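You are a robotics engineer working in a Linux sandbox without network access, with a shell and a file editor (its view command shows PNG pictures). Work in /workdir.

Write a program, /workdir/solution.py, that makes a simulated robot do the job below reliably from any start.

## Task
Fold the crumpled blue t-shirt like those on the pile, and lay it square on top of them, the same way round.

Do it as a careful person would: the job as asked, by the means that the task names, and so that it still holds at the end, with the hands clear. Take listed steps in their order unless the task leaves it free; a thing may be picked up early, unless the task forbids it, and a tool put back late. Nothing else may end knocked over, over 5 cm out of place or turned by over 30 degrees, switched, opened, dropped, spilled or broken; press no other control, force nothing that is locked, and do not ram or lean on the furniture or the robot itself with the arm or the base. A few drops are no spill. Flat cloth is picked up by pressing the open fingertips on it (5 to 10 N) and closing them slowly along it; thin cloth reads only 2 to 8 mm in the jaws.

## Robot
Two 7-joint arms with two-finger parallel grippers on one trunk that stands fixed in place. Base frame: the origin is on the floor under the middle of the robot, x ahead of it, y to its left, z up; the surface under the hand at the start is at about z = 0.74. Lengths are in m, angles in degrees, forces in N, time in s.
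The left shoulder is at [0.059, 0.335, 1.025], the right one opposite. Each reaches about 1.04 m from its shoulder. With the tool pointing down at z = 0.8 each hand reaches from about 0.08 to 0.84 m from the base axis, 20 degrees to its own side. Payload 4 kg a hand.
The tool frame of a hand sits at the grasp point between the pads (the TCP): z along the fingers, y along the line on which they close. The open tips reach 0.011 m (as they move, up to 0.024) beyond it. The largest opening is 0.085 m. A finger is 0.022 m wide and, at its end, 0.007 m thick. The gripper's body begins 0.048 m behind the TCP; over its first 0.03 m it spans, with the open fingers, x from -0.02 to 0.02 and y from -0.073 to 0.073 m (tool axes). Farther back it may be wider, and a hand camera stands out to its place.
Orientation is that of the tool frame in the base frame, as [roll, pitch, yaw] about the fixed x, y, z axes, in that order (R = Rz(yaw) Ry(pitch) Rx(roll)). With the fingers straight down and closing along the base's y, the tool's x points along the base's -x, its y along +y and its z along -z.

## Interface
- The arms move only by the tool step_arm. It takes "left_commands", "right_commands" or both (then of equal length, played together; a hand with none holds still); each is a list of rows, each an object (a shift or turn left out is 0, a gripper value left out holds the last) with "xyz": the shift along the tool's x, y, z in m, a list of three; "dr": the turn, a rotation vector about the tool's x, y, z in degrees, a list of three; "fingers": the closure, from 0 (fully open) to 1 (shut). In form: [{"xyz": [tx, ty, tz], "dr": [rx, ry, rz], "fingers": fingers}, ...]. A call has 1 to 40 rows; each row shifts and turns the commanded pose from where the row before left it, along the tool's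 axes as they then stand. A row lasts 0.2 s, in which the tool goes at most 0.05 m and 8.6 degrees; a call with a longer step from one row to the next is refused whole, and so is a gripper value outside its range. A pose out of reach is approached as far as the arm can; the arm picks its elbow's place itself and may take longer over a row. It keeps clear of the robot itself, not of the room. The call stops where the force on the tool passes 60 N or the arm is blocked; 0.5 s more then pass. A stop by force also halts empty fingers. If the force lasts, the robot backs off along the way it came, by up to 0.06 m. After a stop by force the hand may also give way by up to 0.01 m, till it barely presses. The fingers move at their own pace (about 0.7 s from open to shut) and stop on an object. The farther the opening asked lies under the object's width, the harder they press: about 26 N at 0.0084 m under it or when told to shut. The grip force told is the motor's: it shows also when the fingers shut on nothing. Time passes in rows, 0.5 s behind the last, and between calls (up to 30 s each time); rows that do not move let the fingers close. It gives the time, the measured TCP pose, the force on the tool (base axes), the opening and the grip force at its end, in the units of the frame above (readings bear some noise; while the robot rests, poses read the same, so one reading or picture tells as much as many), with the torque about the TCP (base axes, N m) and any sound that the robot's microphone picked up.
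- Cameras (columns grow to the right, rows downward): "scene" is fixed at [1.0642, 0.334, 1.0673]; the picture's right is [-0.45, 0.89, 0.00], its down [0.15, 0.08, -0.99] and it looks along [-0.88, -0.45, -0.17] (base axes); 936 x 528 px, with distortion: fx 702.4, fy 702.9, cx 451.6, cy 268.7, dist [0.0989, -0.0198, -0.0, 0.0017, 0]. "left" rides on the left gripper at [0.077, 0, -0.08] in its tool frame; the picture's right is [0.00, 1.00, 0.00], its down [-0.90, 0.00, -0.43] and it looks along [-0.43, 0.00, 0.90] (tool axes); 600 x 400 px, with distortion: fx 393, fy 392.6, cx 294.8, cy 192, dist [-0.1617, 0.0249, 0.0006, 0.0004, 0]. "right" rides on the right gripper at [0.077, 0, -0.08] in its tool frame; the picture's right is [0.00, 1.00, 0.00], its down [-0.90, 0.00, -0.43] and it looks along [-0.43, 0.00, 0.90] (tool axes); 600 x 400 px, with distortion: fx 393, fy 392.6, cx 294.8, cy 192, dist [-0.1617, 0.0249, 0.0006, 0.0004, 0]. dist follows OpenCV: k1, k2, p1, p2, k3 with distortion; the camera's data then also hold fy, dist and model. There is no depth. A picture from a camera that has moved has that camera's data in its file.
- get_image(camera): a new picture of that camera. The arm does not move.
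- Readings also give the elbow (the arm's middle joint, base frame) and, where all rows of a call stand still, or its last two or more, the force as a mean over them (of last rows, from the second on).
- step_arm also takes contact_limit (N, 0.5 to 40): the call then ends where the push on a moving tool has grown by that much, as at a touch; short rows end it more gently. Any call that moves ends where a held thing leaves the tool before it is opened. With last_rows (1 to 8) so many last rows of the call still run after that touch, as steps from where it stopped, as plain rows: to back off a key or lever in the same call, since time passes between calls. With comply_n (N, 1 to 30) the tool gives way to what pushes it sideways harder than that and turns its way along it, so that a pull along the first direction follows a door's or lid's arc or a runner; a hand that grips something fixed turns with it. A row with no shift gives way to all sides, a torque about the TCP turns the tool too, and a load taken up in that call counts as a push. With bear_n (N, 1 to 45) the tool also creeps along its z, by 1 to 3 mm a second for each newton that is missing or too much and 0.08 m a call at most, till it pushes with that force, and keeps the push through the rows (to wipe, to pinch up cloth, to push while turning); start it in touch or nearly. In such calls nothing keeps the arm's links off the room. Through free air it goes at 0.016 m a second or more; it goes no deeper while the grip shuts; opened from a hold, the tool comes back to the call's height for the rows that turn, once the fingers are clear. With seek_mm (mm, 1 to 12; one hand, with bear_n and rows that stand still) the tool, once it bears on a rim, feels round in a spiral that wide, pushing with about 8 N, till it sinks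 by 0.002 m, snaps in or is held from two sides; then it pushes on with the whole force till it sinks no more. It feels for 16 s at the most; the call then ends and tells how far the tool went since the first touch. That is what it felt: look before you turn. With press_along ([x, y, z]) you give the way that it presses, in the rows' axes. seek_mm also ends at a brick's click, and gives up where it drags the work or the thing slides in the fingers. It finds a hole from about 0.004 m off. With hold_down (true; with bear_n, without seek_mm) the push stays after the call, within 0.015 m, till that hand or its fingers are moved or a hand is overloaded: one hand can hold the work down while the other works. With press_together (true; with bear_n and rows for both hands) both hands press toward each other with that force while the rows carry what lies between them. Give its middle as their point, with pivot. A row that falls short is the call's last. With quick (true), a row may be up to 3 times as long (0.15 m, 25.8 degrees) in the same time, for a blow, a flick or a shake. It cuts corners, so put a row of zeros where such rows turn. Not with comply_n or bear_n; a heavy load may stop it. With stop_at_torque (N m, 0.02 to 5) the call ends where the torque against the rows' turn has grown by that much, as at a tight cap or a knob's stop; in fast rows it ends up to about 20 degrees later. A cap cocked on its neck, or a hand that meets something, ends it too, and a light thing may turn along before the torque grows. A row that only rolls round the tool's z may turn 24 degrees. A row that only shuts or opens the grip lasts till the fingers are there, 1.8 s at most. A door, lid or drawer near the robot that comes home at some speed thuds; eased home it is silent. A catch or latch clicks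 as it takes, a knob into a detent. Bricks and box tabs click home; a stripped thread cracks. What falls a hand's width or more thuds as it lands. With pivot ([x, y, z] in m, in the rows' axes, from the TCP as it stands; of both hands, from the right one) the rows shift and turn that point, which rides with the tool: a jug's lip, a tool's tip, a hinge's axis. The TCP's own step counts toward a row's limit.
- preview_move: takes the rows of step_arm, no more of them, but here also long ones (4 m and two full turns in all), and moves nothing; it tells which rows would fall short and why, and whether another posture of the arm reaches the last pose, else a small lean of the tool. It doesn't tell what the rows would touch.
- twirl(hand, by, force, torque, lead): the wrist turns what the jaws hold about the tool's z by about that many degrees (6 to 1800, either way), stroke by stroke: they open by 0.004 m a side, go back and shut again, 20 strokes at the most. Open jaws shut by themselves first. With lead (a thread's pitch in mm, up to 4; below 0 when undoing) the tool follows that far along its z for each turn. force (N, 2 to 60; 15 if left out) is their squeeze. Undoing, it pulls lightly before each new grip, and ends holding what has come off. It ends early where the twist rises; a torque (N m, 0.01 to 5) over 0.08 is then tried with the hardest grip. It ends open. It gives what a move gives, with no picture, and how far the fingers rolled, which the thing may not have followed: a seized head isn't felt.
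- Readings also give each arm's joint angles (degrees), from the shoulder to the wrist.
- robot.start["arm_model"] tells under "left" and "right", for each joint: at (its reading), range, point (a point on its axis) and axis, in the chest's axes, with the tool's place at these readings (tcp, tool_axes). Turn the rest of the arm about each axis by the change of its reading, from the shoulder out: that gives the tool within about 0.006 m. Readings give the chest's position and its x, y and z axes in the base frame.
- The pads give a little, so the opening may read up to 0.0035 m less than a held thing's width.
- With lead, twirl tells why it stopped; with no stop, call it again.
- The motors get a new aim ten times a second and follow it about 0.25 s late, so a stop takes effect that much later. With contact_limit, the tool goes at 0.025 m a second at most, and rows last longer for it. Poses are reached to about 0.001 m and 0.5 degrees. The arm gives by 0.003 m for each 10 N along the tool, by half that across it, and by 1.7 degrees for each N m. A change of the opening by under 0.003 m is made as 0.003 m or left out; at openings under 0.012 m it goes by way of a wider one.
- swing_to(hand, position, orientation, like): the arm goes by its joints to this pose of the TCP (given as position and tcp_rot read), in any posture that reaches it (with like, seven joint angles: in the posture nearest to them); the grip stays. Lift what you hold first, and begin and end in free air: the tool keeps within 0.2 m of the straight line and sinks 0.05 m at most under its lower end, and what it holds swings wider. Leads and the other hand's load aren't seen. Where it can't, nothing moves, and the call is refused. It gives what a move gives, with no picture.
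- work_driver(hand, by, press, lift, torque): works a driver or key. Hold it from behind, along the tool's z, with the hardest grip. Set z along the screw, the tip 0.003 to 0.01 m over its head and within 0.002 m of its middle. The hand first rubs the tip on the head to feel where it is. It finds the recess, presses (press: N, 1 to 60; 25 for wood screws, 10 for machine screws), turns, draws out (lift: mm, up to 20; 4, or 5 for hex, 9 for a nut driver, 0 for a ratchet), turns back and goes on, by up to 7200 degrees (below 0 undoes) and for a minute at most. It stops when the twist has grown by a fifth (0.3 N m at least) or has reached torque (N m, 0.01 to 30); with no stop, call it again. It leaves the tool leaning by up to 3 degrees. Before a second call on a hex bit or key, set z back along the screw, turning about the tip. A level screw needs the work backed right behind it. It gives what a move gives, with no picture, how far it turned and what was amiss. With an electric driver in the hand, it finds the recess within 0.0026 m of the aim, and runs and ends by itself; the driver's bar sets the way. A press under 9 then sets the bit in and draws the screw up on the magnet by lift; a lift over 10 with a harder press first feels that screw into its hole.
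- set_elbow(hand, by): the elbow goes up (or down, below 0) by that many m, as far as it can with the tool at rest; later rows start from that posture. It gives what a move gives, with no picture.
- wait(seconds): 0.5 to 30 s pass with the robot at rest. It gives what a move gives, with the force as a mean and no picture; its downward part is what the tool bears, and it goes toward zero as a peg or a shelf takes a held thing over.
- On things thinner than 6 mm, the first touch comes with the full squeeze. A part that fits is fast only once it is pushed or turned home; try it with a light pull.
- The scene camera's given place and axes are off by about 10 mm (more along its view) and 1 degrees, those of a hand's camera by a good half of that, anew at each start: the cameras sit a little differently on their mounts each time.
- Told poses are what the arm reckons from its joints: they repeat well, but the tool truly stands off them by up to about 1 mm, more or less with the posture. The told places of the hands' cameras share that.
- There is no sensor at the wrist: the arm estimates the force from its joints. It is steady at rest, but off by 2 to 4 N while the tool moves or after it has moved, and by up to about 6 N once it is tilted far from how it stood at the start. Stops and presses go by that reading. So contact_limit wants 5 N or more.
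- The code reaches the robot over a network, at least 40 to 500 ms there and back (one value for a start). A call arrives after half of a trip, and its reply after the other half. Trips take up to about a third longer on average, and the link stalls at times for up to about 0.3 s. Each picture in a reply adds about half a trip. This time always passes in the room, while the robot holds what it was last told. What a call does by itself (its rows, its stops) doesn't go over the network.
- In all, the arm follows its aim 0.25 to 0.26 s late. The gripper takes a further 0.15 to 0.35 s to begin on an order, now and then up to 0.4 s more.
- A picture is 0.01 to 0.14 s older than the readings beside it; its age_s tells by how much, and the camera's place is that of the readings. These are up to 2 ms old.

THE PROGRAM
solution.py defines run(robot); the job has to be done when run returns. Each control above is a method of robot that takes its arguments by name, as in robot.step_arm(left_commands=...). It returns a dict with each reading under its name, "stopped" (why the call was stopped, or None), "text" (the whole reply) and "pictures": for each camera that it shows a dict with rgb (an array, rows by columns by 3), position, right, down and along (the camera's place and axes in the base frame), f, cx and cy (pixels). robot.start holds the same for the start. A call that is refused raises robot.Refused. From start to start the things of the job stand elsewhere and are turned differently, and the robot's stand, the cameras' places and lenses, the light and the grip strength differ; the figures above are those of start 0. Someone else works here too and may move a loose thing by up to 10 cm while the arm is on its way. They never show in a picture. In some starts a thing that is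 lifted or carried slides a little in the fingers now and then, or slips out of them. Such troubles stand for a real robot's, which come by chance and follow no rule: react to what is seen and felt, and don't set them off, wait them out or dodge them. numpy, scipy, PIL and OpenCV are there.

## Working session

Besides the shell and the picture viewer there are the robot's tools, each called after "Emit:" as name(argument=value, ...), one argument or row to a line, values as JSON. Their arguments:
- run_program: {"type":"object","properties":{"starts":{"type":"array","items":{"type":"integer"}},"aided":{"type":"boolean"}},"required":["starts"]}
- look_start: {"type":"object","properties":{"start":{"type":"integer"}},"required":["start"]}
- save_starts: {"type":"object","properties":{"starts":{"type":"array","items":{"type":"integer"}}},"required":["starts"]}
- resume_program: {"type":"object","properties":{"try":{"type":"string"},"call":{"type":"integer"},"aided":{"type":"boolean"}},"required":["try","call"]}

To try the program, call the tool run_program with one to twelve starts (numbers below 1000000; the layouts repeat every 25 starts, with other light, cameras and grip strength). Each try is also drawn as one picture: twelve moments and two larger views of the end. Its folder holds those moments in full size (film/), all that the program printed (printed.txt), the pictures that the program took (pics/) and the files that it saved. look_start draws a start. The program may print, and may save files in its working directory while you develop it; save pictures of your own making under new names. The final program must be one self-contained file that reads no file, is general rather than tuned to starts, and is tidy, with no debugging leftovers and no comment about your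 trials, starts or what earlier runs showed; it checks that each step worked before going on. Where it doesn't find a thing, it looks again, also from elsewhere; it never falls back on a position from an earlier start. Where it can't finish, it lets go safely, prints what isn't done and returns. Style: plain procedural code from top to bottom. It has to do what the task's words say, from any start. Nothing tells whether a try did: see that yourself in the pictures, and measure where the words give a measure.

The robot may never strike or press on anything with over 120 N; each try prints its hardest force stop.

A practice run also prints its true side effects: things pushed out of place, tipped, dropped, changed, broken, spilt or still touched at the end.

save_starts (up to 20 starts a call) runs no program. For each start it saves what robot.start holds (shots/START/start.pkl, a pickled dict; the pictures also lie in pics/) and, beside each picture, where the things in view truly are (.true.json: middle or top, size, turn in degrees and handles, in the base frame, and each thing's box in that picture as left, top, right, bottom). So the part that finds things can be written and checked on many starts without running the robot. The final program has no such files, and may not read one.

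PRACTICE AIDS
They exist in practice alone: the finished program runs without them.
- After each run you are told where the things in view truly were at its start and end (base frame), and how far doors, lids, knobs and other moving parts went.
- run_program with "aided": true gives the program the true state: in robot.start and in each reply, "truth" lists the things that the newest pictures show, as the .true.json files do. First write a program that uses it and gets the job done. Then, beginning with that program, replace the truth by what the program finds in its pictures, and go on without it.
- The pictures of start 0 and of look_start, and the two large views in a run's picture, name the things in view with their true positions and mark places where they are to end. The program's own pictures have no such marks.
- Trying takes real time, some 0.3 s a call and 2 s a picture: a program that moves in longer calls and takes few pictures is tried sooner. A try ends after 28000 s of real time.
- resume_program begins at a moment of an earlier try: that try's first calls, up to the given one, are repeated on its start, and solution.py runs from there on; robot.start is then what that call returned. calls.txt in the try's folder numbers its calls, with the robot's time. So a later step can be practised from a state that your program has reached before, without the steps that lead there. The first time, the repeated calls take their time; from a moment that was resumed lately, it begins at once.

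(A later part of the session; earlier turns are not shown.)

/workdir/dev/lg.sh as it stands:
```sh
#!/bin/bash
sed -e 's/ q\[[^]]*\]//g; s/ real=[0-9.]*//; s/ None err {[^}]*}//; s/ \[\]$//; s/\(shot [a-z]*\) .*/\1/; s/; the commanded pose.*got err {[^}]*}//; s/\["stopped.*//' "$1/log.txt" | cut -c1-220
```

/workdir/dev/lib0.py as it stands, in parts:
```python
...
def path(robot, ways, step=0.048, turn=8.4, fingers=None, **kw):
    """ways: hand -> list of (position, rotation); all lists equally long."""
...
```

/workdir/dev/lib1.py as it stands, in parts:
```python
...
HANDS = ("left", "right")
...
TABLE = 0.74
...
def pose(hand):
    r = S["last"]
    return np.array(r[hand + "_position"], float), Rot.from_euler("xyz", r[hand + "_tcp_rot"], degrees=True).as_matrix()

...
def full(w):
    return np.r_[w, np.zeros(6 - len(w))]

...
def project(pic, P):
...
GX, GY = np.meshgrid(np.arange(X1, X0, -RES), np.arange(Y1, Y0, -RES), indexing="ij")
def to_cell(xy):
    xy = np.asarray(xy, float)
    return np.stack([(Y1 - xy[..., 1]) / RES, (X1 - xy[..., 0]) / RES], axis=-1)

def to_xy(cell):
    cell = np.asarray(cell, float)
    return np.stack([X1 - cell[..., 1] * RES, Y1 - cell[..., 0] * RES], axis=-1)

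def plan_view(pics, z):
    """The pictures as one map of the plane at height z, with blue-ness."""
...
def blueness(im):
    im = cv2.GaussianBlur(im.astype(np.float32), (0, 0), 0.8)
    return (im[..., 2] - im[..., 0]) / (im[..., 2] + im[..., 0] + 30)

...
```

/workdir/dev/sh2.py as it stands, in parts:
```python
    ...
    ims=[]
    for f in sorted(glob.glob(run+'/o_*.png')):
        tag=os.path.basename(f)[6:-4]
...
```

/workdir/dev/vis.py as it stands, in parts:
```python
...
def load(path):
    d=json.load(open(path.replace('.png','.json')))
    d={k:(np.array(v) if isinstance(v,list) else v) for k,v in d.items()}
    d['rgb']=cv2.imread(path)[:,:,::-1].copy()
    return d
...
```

View /workdir/dev/m.png

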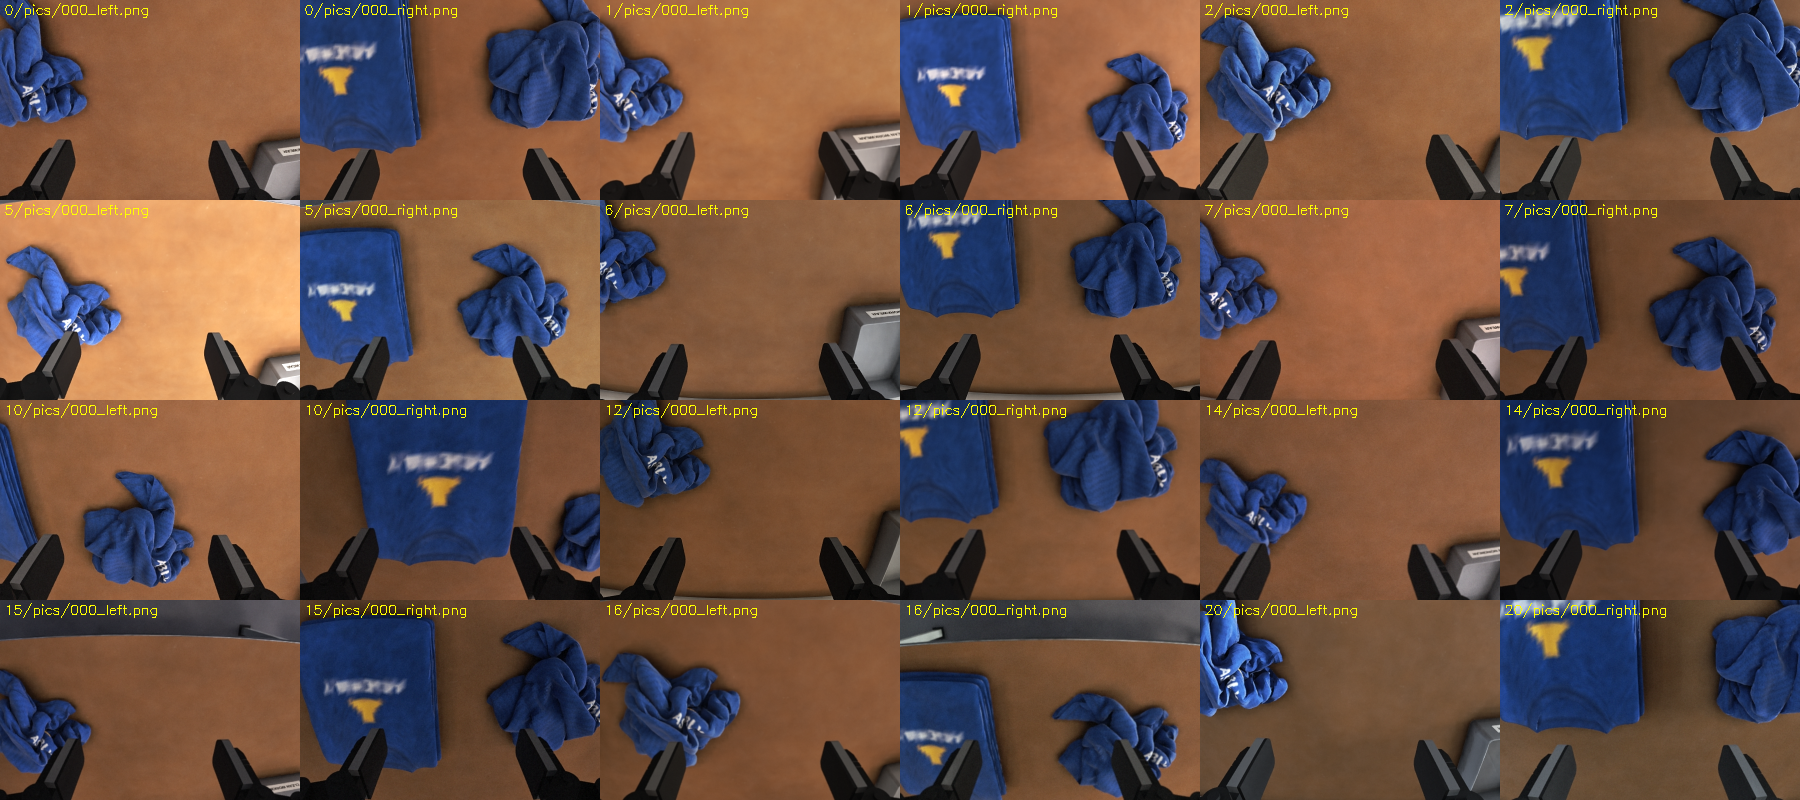

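```bash
cd /workdir && cat > dev/t_cal.py <<'E'
import sys,glob,time; sys.path.insert(0,'dev')
import numpy as np, cv2
from vis import load
from lib1 import *
def grain(pic):
    u,v,ok=project(pic,np.dstack([GX,GY,np.full_like(GX,TABLE)]))
    im=cv2.remap(cv2.GaussianBlur(pic["rgb"].astype('f'),(0,0),0.8),u.astype('f'),v.astype('f'),cv2.INTER_LINEAR)
    bare=cv2.erode((ok&(blueness(im)<-0.15)).astype(np.uint8),np.ones((21,21))).astype('f')
    g=np.log(im.sum(2)+20)*bare
    fine,coarse=[cv2.GaussianBlur(g,(0,0),s)/(cv2.GaussianBlur(bare,(0,0),s)+1e-6) for s in (1.2,5)]
    return (fine-coarse)*bare,bare
if __name__=="__main__":
    out=[]
    for run in ['008_start75','008_start0','008_start150']:
        fs=sorted(glob.glob('runs/%s/pics/*left.png'%run)); fr=sorted(glob.glob('runs/%s/pics/*right.png'%run))
        row=[]
        for f in (fs[0],fr[0],fs[-2],fr[-2]):
            g,b=grain(load(f)); print(f,g[b>0].std())
            row.append(np.clip(128+g*8000,0,255).astype(np.uint8)[80:480,330:780])
        out.append(np.hstack(row))
    cv2.imwrite('dev/m.png',np.vstack(out))
E
python3 dev/t_cal.py
```

```text
runs/008_start75/pics/000_left.png 0.0083430605
runs/008_start75/pics/000_right.png 0.0095713595
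runs/008_start75/pics/088_left.png 0.01149087
runs/008_start75/pics/089_right.png 0.014906014
runs/008_start0/pics/000_left.png 0.009521802
runs/008_start0/pics/000_right.png 0.009197456
runs/008_start0/pics/077_left.png 0.01191525
runs/008_start0/pics/078_right.png 0.014581199
runs/008_start150/pics/000_left.png 0.009001507
runs/008_start150/pics/000_right.png 0.009918088
runs/008_start150/pics/076_left.png 0.012554075
runs/008_start150/pics/077_right.png 0.014679102
```

View /workdir/dev/m.png

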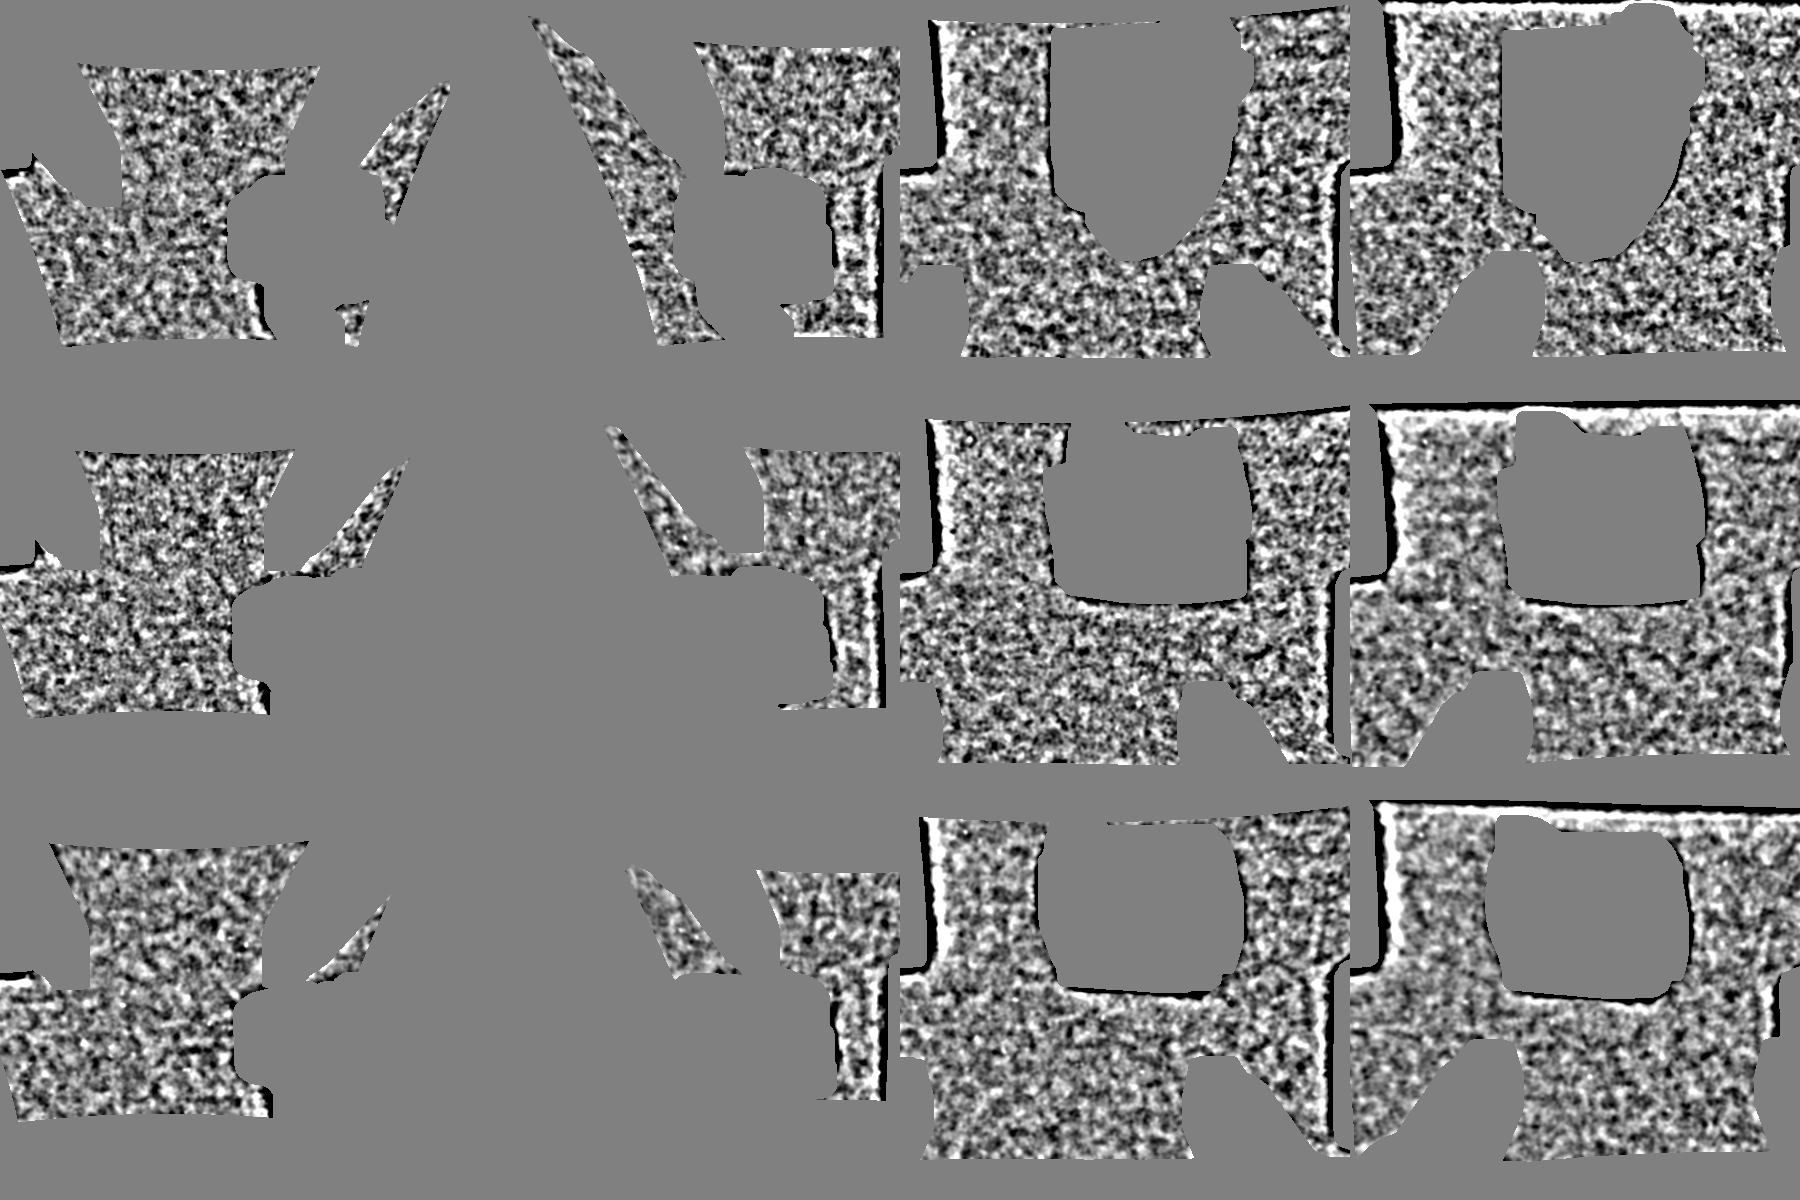

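```bash
cd /workdir && cat > dev/t_cal2.py <<'E'
import sys,glob,time; sys.path.insert(0,'dev')
import numpy as np, cv2
from t_cal import *
def pairs(a,b,H=25,M=20):
    (ga,ba),(gb,bb)=a,b
    res=[]
    both=cv2.blur(ba*bb,(2*H+1,2*H+1))
    for r in range(H+M,ga.shape[0]-H-M,H):
        for c in range(H+M,ga.shape[1]-H-M,H):
            if both[r,c]<0.8: continue
            m=cv2.matchTemplate(gb[r-H-M:r+H+M+1,c-H-M:c+H+M+1],ga[r-H:r+H+1,c-H:c+H+1],cv2.TM_CCOEFF_NORMED)
            i,j=np.unravel_index(m.argmax(),m.shape)
            res.append((r,c,i-M,j-M,round(float(m.max()),2)))
    return res
for run in ['008_start75','008_start150']:
    fs=sorted(glob.glob('runs/%s/pics/*left.png'%run)); fr=sorted(glob.glob('runs/%s/pics/*right.png'%run))
    G=[grain(load(f)) for f in (fs[0],fr[0],fs[-2],fr[-2])]
    for i,j in ((0,2),(2,3)):
        p=pairs(G[i],G[j]); print(run,i,j,[x[2:] for x in p][:30])
E
python3 dev/t_cal2.py
```

```text
008_start75 0 2 [(np.int64(-3), np.int64(5), 0.36), (np.int64(-4), np.int64(5), 0.51), (np.int64(-1), np.int64(4), 0.7), (np.int64(-3), np.int64(4), 0.57), (np.int64(-2), np.int64(4), 0.5), (np.int64(-4), np.int64(5), 0.5), (np.int64(-2), np.int64(4), 0.54), (np.int64(-2), np.int64(4), 0.56), (np.int64(-2), np.int64(4), 0.64), (np.int64(-3), np.int64(5), 0.61), (np.int64(-2), np.int64(4), 0.54), (np.int64(-2), np.int64(4), 0.63), (np.int64(-2), np.int64(4), 0.65), (np.int64(-2), np.int64(4), 0.62), (np.int64(-2), np.int64(5), 0.6), (np.int64(-2), np.int64(5), 0.48), (np.int64(-2), np.int64(4), 0.63), (np.int64(-2), np.int64(4), 0.64), (np.int64(-3), np.int64(4), 0.66), (np.int64(-3), np.int64(5), 0.59), (np.int64(-2), np.int64(4), 0.54), (np.int64(-2), np.int64(5), 0.57), (np.int64(-3), np.int64(4), 0.58), (np.int64(-3), np.int64(4), 0.63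), (np.int64(-3), np.int64(4), 0.67), (np.int64(-2), np.int64(5), 0.64), (np.int64(-2), np.int64(4), 0.5), (np.int64(-2), np.int64(5), 0.48), (np.int64(-2), np.int64(6), 0.35)]
008_start75 2 3 [(np.int64(0), np.int64(8), 0.6), (np.int64(0), np.int64(5), 0.4), (np.int64(1), np.int64(5), 0.4), (np.int64(2), np.int64(4), 0.4), (np.int64(3), np.int64(4), 0.45), (np.int64(3), np.int64(3), 0.51), (np.int64(2), np.int64(3), 0.46), (np.int64(2), np.int64(4), 0.48), (np.int64(2), np.int64(6), 0.59), (np.int64(1), np.int64(5), 0.5), (np.int64(1), np.int64(5), 0.47), (np.int64(3), np.int64(3), 0.52), (np.int64(4), np.int64(3), 0.56), (np.int64(2), np.int64(3), 0.45), (np.int64(3), np.int64(3), 0.45), (np.int64(1), np.int64(6), 0.7), (np.int64(1), np.int64(6), 0.58), (np.int64(2), np.int64(5), 0.46), (np.int64(2), np.int64(2), 0.59), (np.int64(3), np.int64(2), 0.59), (np.int64(4), np.int64(2), 0.6), (np.int64(3), np.int64(3), 0.5), (np.int64(3), np.int64(3), 0.45), (np.int64(1), np.int64(6), 0.77), (np.int64(1), np.int64(5), 0.56), (np.int64(1), np.int64(5), 0.58), (np.int64(2), np.int64(3), 0.6), (np.int64(3), np.int64(2), 0.58), (np.int64(3), np.int64(2), 0.61), (np.int64(3), np.int64(2), 0.57)]
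008_start150 0 2 [(np.int64(-6), np.int64(-8), 0.55), (np.int64(-6), np.int64(-8), 0.56), (np.int64(-5), np.int64(-8), 0.6), (np.int64(-6), np.int64(-8), 0.56), (np.int64(-6), np.int64(-8), 0.68), (np.int64(-5), np.int64(-8), 0.69), (np.int64(-5), np.int64(-7), 0.7), (np.int64(-4), np.int64(-13), 0.87), (np.int64(-5), np.int64(-7), 0.71), (np.int64(-5), np.int64(-7), 0.7), (np.int64(-5), np.int64(-9), 0.69), (np.int64(-5), np.int64(-8), 0.76), (np.int64(-5), np.int64(-8), 0.74), (np.int64(-5), np.int64(-7), 0.65), (np.int64(-5), np.int64(-7), 0.73), (np.int64(-5), np.int64(-7), 0.75), (np.int64(-4), np.int64(-7), 0.49), (np.int64(-4), np.int64(-7), 0.39), (np.int64(-5), np.int64(-7), 0.33), (np.int64(-5), np.int64(-8), 0.7), (np.int64(-5), np.int64(-8), 0.74), (np.int64(-5), np.int64(-8), 0.75), (np.int64(-4), np.int64(-7), 0.73), (np.int64(-5), np.int64(-7), 0.75), (np.int64(-5), np.int64(-7), 0.75), (np.int64(-5), np.int64(-6), 0.74), (np.int64(-6), np.int64(-6), 0.76), (np.int64(-6), np.int64(-6), 0.63), (np.int64(-5), np.int64(-8), 0.67), (np.int64(-4), np.int64(-8), 0.77)]
008_start150 2 3 [(np.int64(3), np.int64(5), 0.6), (np.int64(4), np.int64(5), 0.43), (np.int64(5), np.int64(3), 0.55), (np.int64(11), np.int64(2), 0.5), (np.int64(11), np.int64(2), 0.57), (np.int64(12), np.int64(2), 0.57), (np.int64(13), np.int64(1), 0.66), (np.int64(13), np.int64(1), 0.69), (np.int64(2), np.int64(4), 0.72), (np.int64(4), np.int64(4), 0.59), (np.int64(4), np.int64(4), 0.46), (np.int64(13), np.int64(-5), 0.41), (np.int64(10), np.int64(1), 0.61), (np.int64(11), np.int64(1), 0.66), (np.int64(12), np.int64(1), 0.77), (np.int64(13), np.int64(0), 0.78), (np.int64(1), np.int64(4), 0.78), (np.int64(2), np.int64(4), 0.63), (np.int64(3), np.int64(-8), 0.35), (np.int64(13), np.int64(-5), 0.48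), (np.int64(10), np.int64(1), 0.62), (np.int64(11), np.int64(1), 0.58), (np.int64(12), np.int64(0), 0.72), (np.int64(13), np.int64(0), 0.75), (np.int64(1), np.int64(4), 0.81), (np.int64(2), np.int64(3), 0.63), (np.int64(4), np.int64(-1), 0.43), (np.int64(10), np.int64(-5), 0.59), (np.int64(10), np.int64(0), 0.76), (np.int64(11), np.int64(0), 0.7)]
```

```bash
cd /workdir && cat > dev/cal.py <<'E'
from scipy.optimize import least_squares

def axes(pic):
    return np.column_stack([pic["right"], pic["down"], pic["along"]])

def remounted(pic, error):
    """The picture with its camera turned and shifted by the error of its mount."""
    C = axes(pic) @ Rot.from_rotvec(error[:3]).as_matrix()
    return dict(pic, position=pic["position"] + axes(pic) @ error[3:], right=C[:, 0], down=C[:, 1], along=C[:, 2])

def rectified(pic, z):
    u, v, seen = project(pic, np.dstack([GX, GY, np.full_like(GX, z)]))
    return cv2.remap(pic["rgb"].astype("f"), u.astype("f"), v.astype("f"), cv2.INTER_LINEAR), seen, v

def grain(pic):
    im, seen, _ = rectified(pic, TABLE)
    bare = cv2.erode((seen & (blueness(im) < -0.12)).astype(np.uint8), np.ones((25, 25))).astype("f")
    light = np.log(im.sum(2) + 20) * bare
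    fine, coarse = [cv2.GaussianBlur(light, (0, 0), s) / (cv2.GaussianBlur(bare, (0, 0), s) + 1e-6) for s in (1.5, 5)]
    return np.clip(fine - coarse, -0.02, 0.02) * bare, bare

def matches(a, b, half=24, search=22):
    common = cv2.blur(a[1] * b[1], (2 * half, 2 * half))
    n, found = half + search, []
    for r in range(n, GX.shape[0] - n, half):
        for c in range(n, GX.shape[1] - n, half):
            if common[r, c] > 0.7:
                m = cv2.matchTemplate(b[0][r - n:r + n + 1, c - n:c + n + 1], a[0][r - half:r + half + 1, c - half:c + half + 1], cv2.TM_CCOEFF_NORMED)
                w = np.maximum(m - 0.9 * m.max(), 0)
                if m.max() > 0.35 and ndimage.label(w)[1] == 1:
                    i, j = ndimage.center_of_mass(w)
                    found.append([[c, r], [c + j - search, r + i - search]])
    return to_xy(np.reshape(found, (-1, 2, 2)))

def calibrate(views):
    """views: list of (hand, picture)"""
    grains = [grain(pic) for _, pic in views]
    pairs = [(i, j, matches(grains[i], grains[j])) for i in range(len(views)) for j in range(i)]
    spread = np.tile([0.006] * 3 + [0.004] * 3, 2)
    def ground(k, xy, errors):
        hand, pic = views[k]
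        true = remounted(pic, errors.reshape(2, 6)[HANDS.index(hand)])
        ray = (np.column_stack([xy, np.full(len(xy), TABLE)]) - pic["position"]) @ axes(pic) @ axes(true).T
        return true["position"][:2] + ray[:, :2] * (TABLE - true["position"][2]) / ray[:, 2:]
    def misfit(errors):
        return np.concatenate([errors / spread / 2] + [(ground(i, m[:, 0], errors) - ground(j, m[:, 1], errors)).ravel() / 0.003 for i, j, m in pairs])
    fit = least_squares(misfit, np.zeros(12), loss="soft_l1", x_scale=spread)
    fit = least_squares(misfit, fit.x, loss="cauchy", x_scale=spread)
    print("calibrated", [len(m) for _, _, m in pairs], np.median(np.abs(misfit(np.zeros(12))[12:])) * 3, np.median(np.abs(fit.fun[12:])) * 3, np.degrees(fit.x.reshape(2, 6)[:, :3]).round(2).tolist(), (1000 * fit.x.reshape(2, 6)[:, 3:]).round(1).tolist())
    return dict(zip(HANDS, fit.x.reshape(2, 6)))
E
cat > dev/t_cal3.py <<'E'
import sys,glob,time,pickle; sys.path.insert(0,'dev')
from vis import load
exec(open('dev/lib1.py').read()); exec(open('dev/cal.py').read())
res={}
for run in sorted(glob.glob('runs/008_*')):
    fs=sorted(glob.glob('%s/pics/*left.png'%run)); fr=sorted(glob.glob('%s/pics/*right.png'%run))
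    for k in ((0,1,-1),(0,-2,-1)):
        views=[("left",load(fs[i])) for i in k]+[("right",load(fr[i if i<=0 else i+1])) for i in k]
        t=time.time(); print(run[9:],end=' '); e=calibrate(views)
    res[run]=e
print(time.time()-t)
pickle.dump(res,open('dev/cal008.pkl','wb'))
E
python3 dev/t_cal3.py | cut -c1-260
```

```text
start0 calibrated [17, 20, 48, 2, 25, 24, 22, 90, 98, 24, 9, 35, 115, 25, 61] 7.138525077186541 0.7157755406836386 [[0.06, -0.09, -0.17], [0.07, -0.62, 0.43]] [[4.7, -4.6, -3.4], [0.1, -6.9, 5.7]]
start0 calibrated [42, 20, 92, 2, 24, 24, 41, 124, 150, 23, 9, 78, 115, 25, 101] 6.532091088696069 0.7178725213646681 [[0.07, -0.05, -0.16], [0.06, -0.63, 0.43]] [[4.1, -4.5, -2.9], [0.1, -7.0, 6.1]]
start100 calibrated [34, 64, 78, 8, 30, 26, 27, 95, 118, 29, 34, 49, 144, 22, 57] 7.948821503439063 0.7353056561176241 [[-0.29, 0.57, -0.23], [-0.29, 0.46, 0.15]] [[-7.9, -5.5, 0.6], [2.7, 2.8, 7.0]]
start100 calibrated [43, 64, 73, 8, 26, 26, 32, 100, 115, 26, 34, 30, 144, 22, 40] 6.398149760576898 0.6943562060440223 [[-0.3, 0.54, -0.17], [-0.39, 0.45, 0.2]] [[-7.4, -5.6, 0.1], [2.7, 1.4, 6.6]]
start125 calibrated [49, 27, 98, 1, 33, 23, 42, 135, 119, 31, 13, 55, 115, 23, 77] 7.519732740005836 0.49371152854162104 [[0.74, 0.13, -0.19], [0.31, 0.01, 0.15]] [[4.7, -4.2, 2.6], [2.3, 6.5, -5.9]]
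start125 calibrated [36, 27, 107, 1, 24, 23, 33, 114, 135, 20, 13, 67, 115, 23, 93] 6.952939374341451 0.5218783756873457 [[0.7, 0.11, -0.23], [0.33, 0.0, 0.1]] [[5.0, -4.8, 2.5], [2.4, 6.7, -5.9]]
start150 calibrated [27, 19, 57, 2, 23, 22, 28, 94, 81, 21, 12, 35, 108, 22, 58] 7.0900365253511595 0.596496051826434 [[0.0, 0.39, 0.31], [0.4, 0.45, -1.12]] [[3.0, 4.7, 3.3], [1.4, -1.4, -4.9]]
start150 calibrated [53, 19, 99, 2, 21, 22, 37, 111, 134, 19, 12, 64, 108, 22, 94] 5.779674304215471 0.5883847996550877 [[0.0, 0.38, 0.35], [0.36, 0.39, -1.11]] [[2.9, 4.9, 3.7], [2.2, -1.9, -4.7]]
start175 calibrated [14, 17, 47, 1, 6, 15, 12, 59, 70, 7, 0, 16, 67, 14, 32] 6.471729303080709 1.141986305129239 [[-0.19, -0.51, -0.01], [0.24, -0.15, 0.2]] [[1.2, 2.5, 0.5], [-0.3, -0.1, 4.6]]
start175 calibrated [33, 17, 85, 1, 16, 15, 24, 86, 118, 6, 0, 36, 67, 14, 43] 5.585455936326366 1.0039544074699758 [[-0.19, -0.56, -0.02], [0.26, -0.18, 0.25]] [[2.1, 2.3, -0.1], [-0.1, 0.1, 2.9]]
start200 calibrated [12, 15, 62, 5, 17, 30, 14, 69, 94, 26, 8, 34, 116, 30, 52] 6.247578154288418 1.1710637737545326 [[0.04, -0.4, 0.38], [0.38, -0.21, -0.19]] [[2.8, 4.2, 2.8], [4.4, -7.3, -6.3]]
start200 calibrated [25, 15, 107, 5, 18, 30, 22, 92, 158, 32, 8, 79, 116, 30, 107] 5.606601939401379 1.1704560173404766 [[0.01, -0.31, 0.36], [0.34, -0.19, -0.2]] [[1.6, 3.8, 2.8], [3.7, -7.8, -6.4]]
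start225 calibrated [3, 25, 39, 1, 26, 30, 1, 60, 60, 30, 19, 32, 105, 36, 47] 5.3759868636936154 1.0107579197964345 [[-0.19, 0.61, 0.23], [-0.02, 0.09, 0.3]] [[-1.6, 5.9, 3.9], [-0.3, 1.2, 2.8]]
start225 calibrated [47, 25, 111, 1, 28, 30, 33, 115, 157, 36, 19, 85, 105, 36, 114] 5.122756018770033 0.8979474909387303 [[-0.36, 0.4, 0.17], [0.03, 0.07, 0.22]] [[1.0, 3.8, 3.1], [-0.0, 1.7, 3.0]]
start25 calibrated [12, 8, 61, 1, 22, 20, 15, 91, 102, 21, 10, 36, 107, 21, 64] 3.463922846850348 0.6926072139628592 [[0.18, -0.29, 0.27], [-0.12, 0.15, 0.06]] [[0.4, 4.8, -3.8], [-3.2, -4.1, -5.7]]
start25 calibrated [38, 8, 89, 1, 21, 20, 19, 95, 144, 20, 10, 64, 107, 21, 90] 3.401432426524243 0.6416329498902251 [[0.15, -0.35, 0.22], [-0.15, 0.09, -0.03]] [[0.9, 4.3, -5.0], [-2.4, -4.6, -6.4]]
start250 calibrated [3, 10, 39, 2, 23, 21, 7, 84, 83, 24, 5, 30, 93, 22, 60] 4.429604945322726 0.6896369238656996 [[-0.99, -0.12, 0.53], [0.22, 0.07, 0.09]] [[-0.7, -6.7, 0.9], [-0.8, -5.7, 4.5]]
start250 calibrated [22, 10, 76, 2, 20, 21, 19, 103, 123, 22, 5, 62, 93, 22, 89] 4.603621369199562 0.5882615901531274 [[-1.11, -0.12, 0.47], [0.21, 0.11, 0.05]] [[-0.7, -8.0, 0.7], [-1.1, -5.8, 4.7]]
start275 calibrated [18, 51, 51, 2, 23, 6, 17, 88, 105, 22, 42, 23, 121, 4, 53] 4.6834734399309195 0.9689797272688754 [[0.44, -0.27, 0.15], [-0.26, 0.28, -0.01]] [[4.1, 0.6, 4.9], [-0.8, 2.7, -5.7]]
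start275 calibrated [26, 51, 36, 2, 17, 6, 16, 80, 99, 18, 42, 10, 121, 4, 33] 5.645077011711519 0.9534778620084726 [[0.29, -0.37, 0.12], [-0.39, 0.16, -0.03]] [[5.3, -1.0, 5.0], [0.5, 1.2, -5.5]]
start50 calibrated [22, 45, 96, 1, 19, 15, 23, 93, 63, 17, 33, 64, 101, 13, 97] 5.282154680334508 0.5965297457905805 [[-0.3, 0.48, 0.06], [0.31, -0.05, 0.2]] [[2.4, -0.2, -3.2], [0.9, 3.4, -17.3]]
start50 calibrated [45, 45, 159, 1, 14, 15, 32, 99, 101, 13, 33, 99, 101, 13, 146] 3.9127803518686495 0.5248203034538268 [[-0.26, 0.48, 0.12], [0.35, -0.09, 0.26]] [[2.2, 0.3, -2.6], [1.3, 3.8, -15.9]]
start75 calibrated [7, 14, 52, 14, 13, 29, 9, 71, 84, 20, 13, 21, 98, 28, 50] 4.5428939393702965 0.9378515632313676 [[-0.54, -0.15, 0.23], [-0.36, -0.65, -0.23]] [[-3.6, -3.2, -3.6], [-0.3, -4.0, -4.9]]
start75 calibrated [38, 14, 93, 14, 27, 29, 23, 102, 140, 26, 13, 59, 98, 28, 87] 4.063439106665845 0.892294446451336 [[-0.52, -0.16, 0.22], [-0.36, -0.69, -0.15]] [[-3.2, -3.1, -3.5], [0.0, -4.0, -4.9]]
1.5876762866973877
```

```bash
cd /workdir && cat > dev/mkset.py <<'E'
import sys,glob,time,pickle,re; sys.path.insert(0,'dev')
from vis import load
exec(open('dev/lib1.py').read()); exec(open('dev/cal.py').read())
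cal=pickle.load(open('dev/cal008.pkl','rb'))
data={}
for run in sorted(glob.glob('runs/008_*')):
    fs=sorted(glob.glob('%s/pics/*left.png'%run))[1:]; fr=sorted(glob.glob('%s/pics/*right.png'%run))[2:]
    tags=[os.path.basename(f)[6:-4] for f in sorted(glob.glob(run+'/o_*.png'))]
    truth=[eval('('+l.split('shot left ')[1].replace(']] [',']], [',1).replace('] 0.','], 0.',1).split(', 0.',1)[0] if False else 'None') for l in open(run+'/log.txt') if 'shot left' in l]
    lines=[l for l in open(run+'/log.txt') if 'shot left' in l]
    for tag,a,b,l in zip(tags,fs,fr,lines):
        m=re.search(r'(\[\[.*?\]\]) (\[.*?\])',l)
        pics=[remounted(load(a),cal[run]['left']),remounted(load(b),cal[run]['right'])]
        data[run[14:],tag]=dict(im=plan_view(pics,0.744 if tag!='end' else 0.8),c=np.array(eval(m.group(1))),neck=np.array(eval(m.group(2))))
pickle.dump(data,open('dev/set008.pkl','wb'))
out=[]
for k in [('75','hem'),('175','hem'),('0','first'),('275','first')]:
    d=data[k]; im=d['im'][:,:,::-1].copy()
    im=cv2.resize(im,None,fx=2,fy=2,interpolation=cv2.INTER_CUBIC)
    for p in list(d['c'])+[d['neck']]:
        cv2.circle(im,tuple((2*to_cell(p[:2])+0.5).round().astype(int)),3,(0,255,255),-1)
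    out.append(im[180:980,720:1580]); print(k,d['c'].tolist(),d['neck'])
cv2.imwrite('dev/m.png',np.vstack([np.hstack(out[:2]),np.hstack(out[2:])]))
E
python3 dev/mkset.py
```

```text
('75', 'hem') [[0.979, 0.333, 0.741], [0.981, -0.129, 0.747], [0.433, -0.125, 0.743], [0.411, 0.352, 0.752]] [0.317 0.091 0.742]
('175', 'hem') [[0.981, 0.335, 0.747], [0.979, -0.118, 0.742], [0.425, -0.139, 0.741], [0.408, 0.351, 0.746]] [0.311 0.098 0.742]
('0', 'first') [[0.621, 0.037, 0.753], [0.36, -0.258, 0.771], [0.811, -0.037, 0.742], [0.356, 0.473, 0.759]] [0.691 0.315 0.742]
('275', 'first') [[0.616, 0.035, 0.753], [0.345, -0.262, 0.761], [0.819, -0.019, 0.748], [0.375, 0.48, 0.752]] [0.689 0.322 0.742]
```

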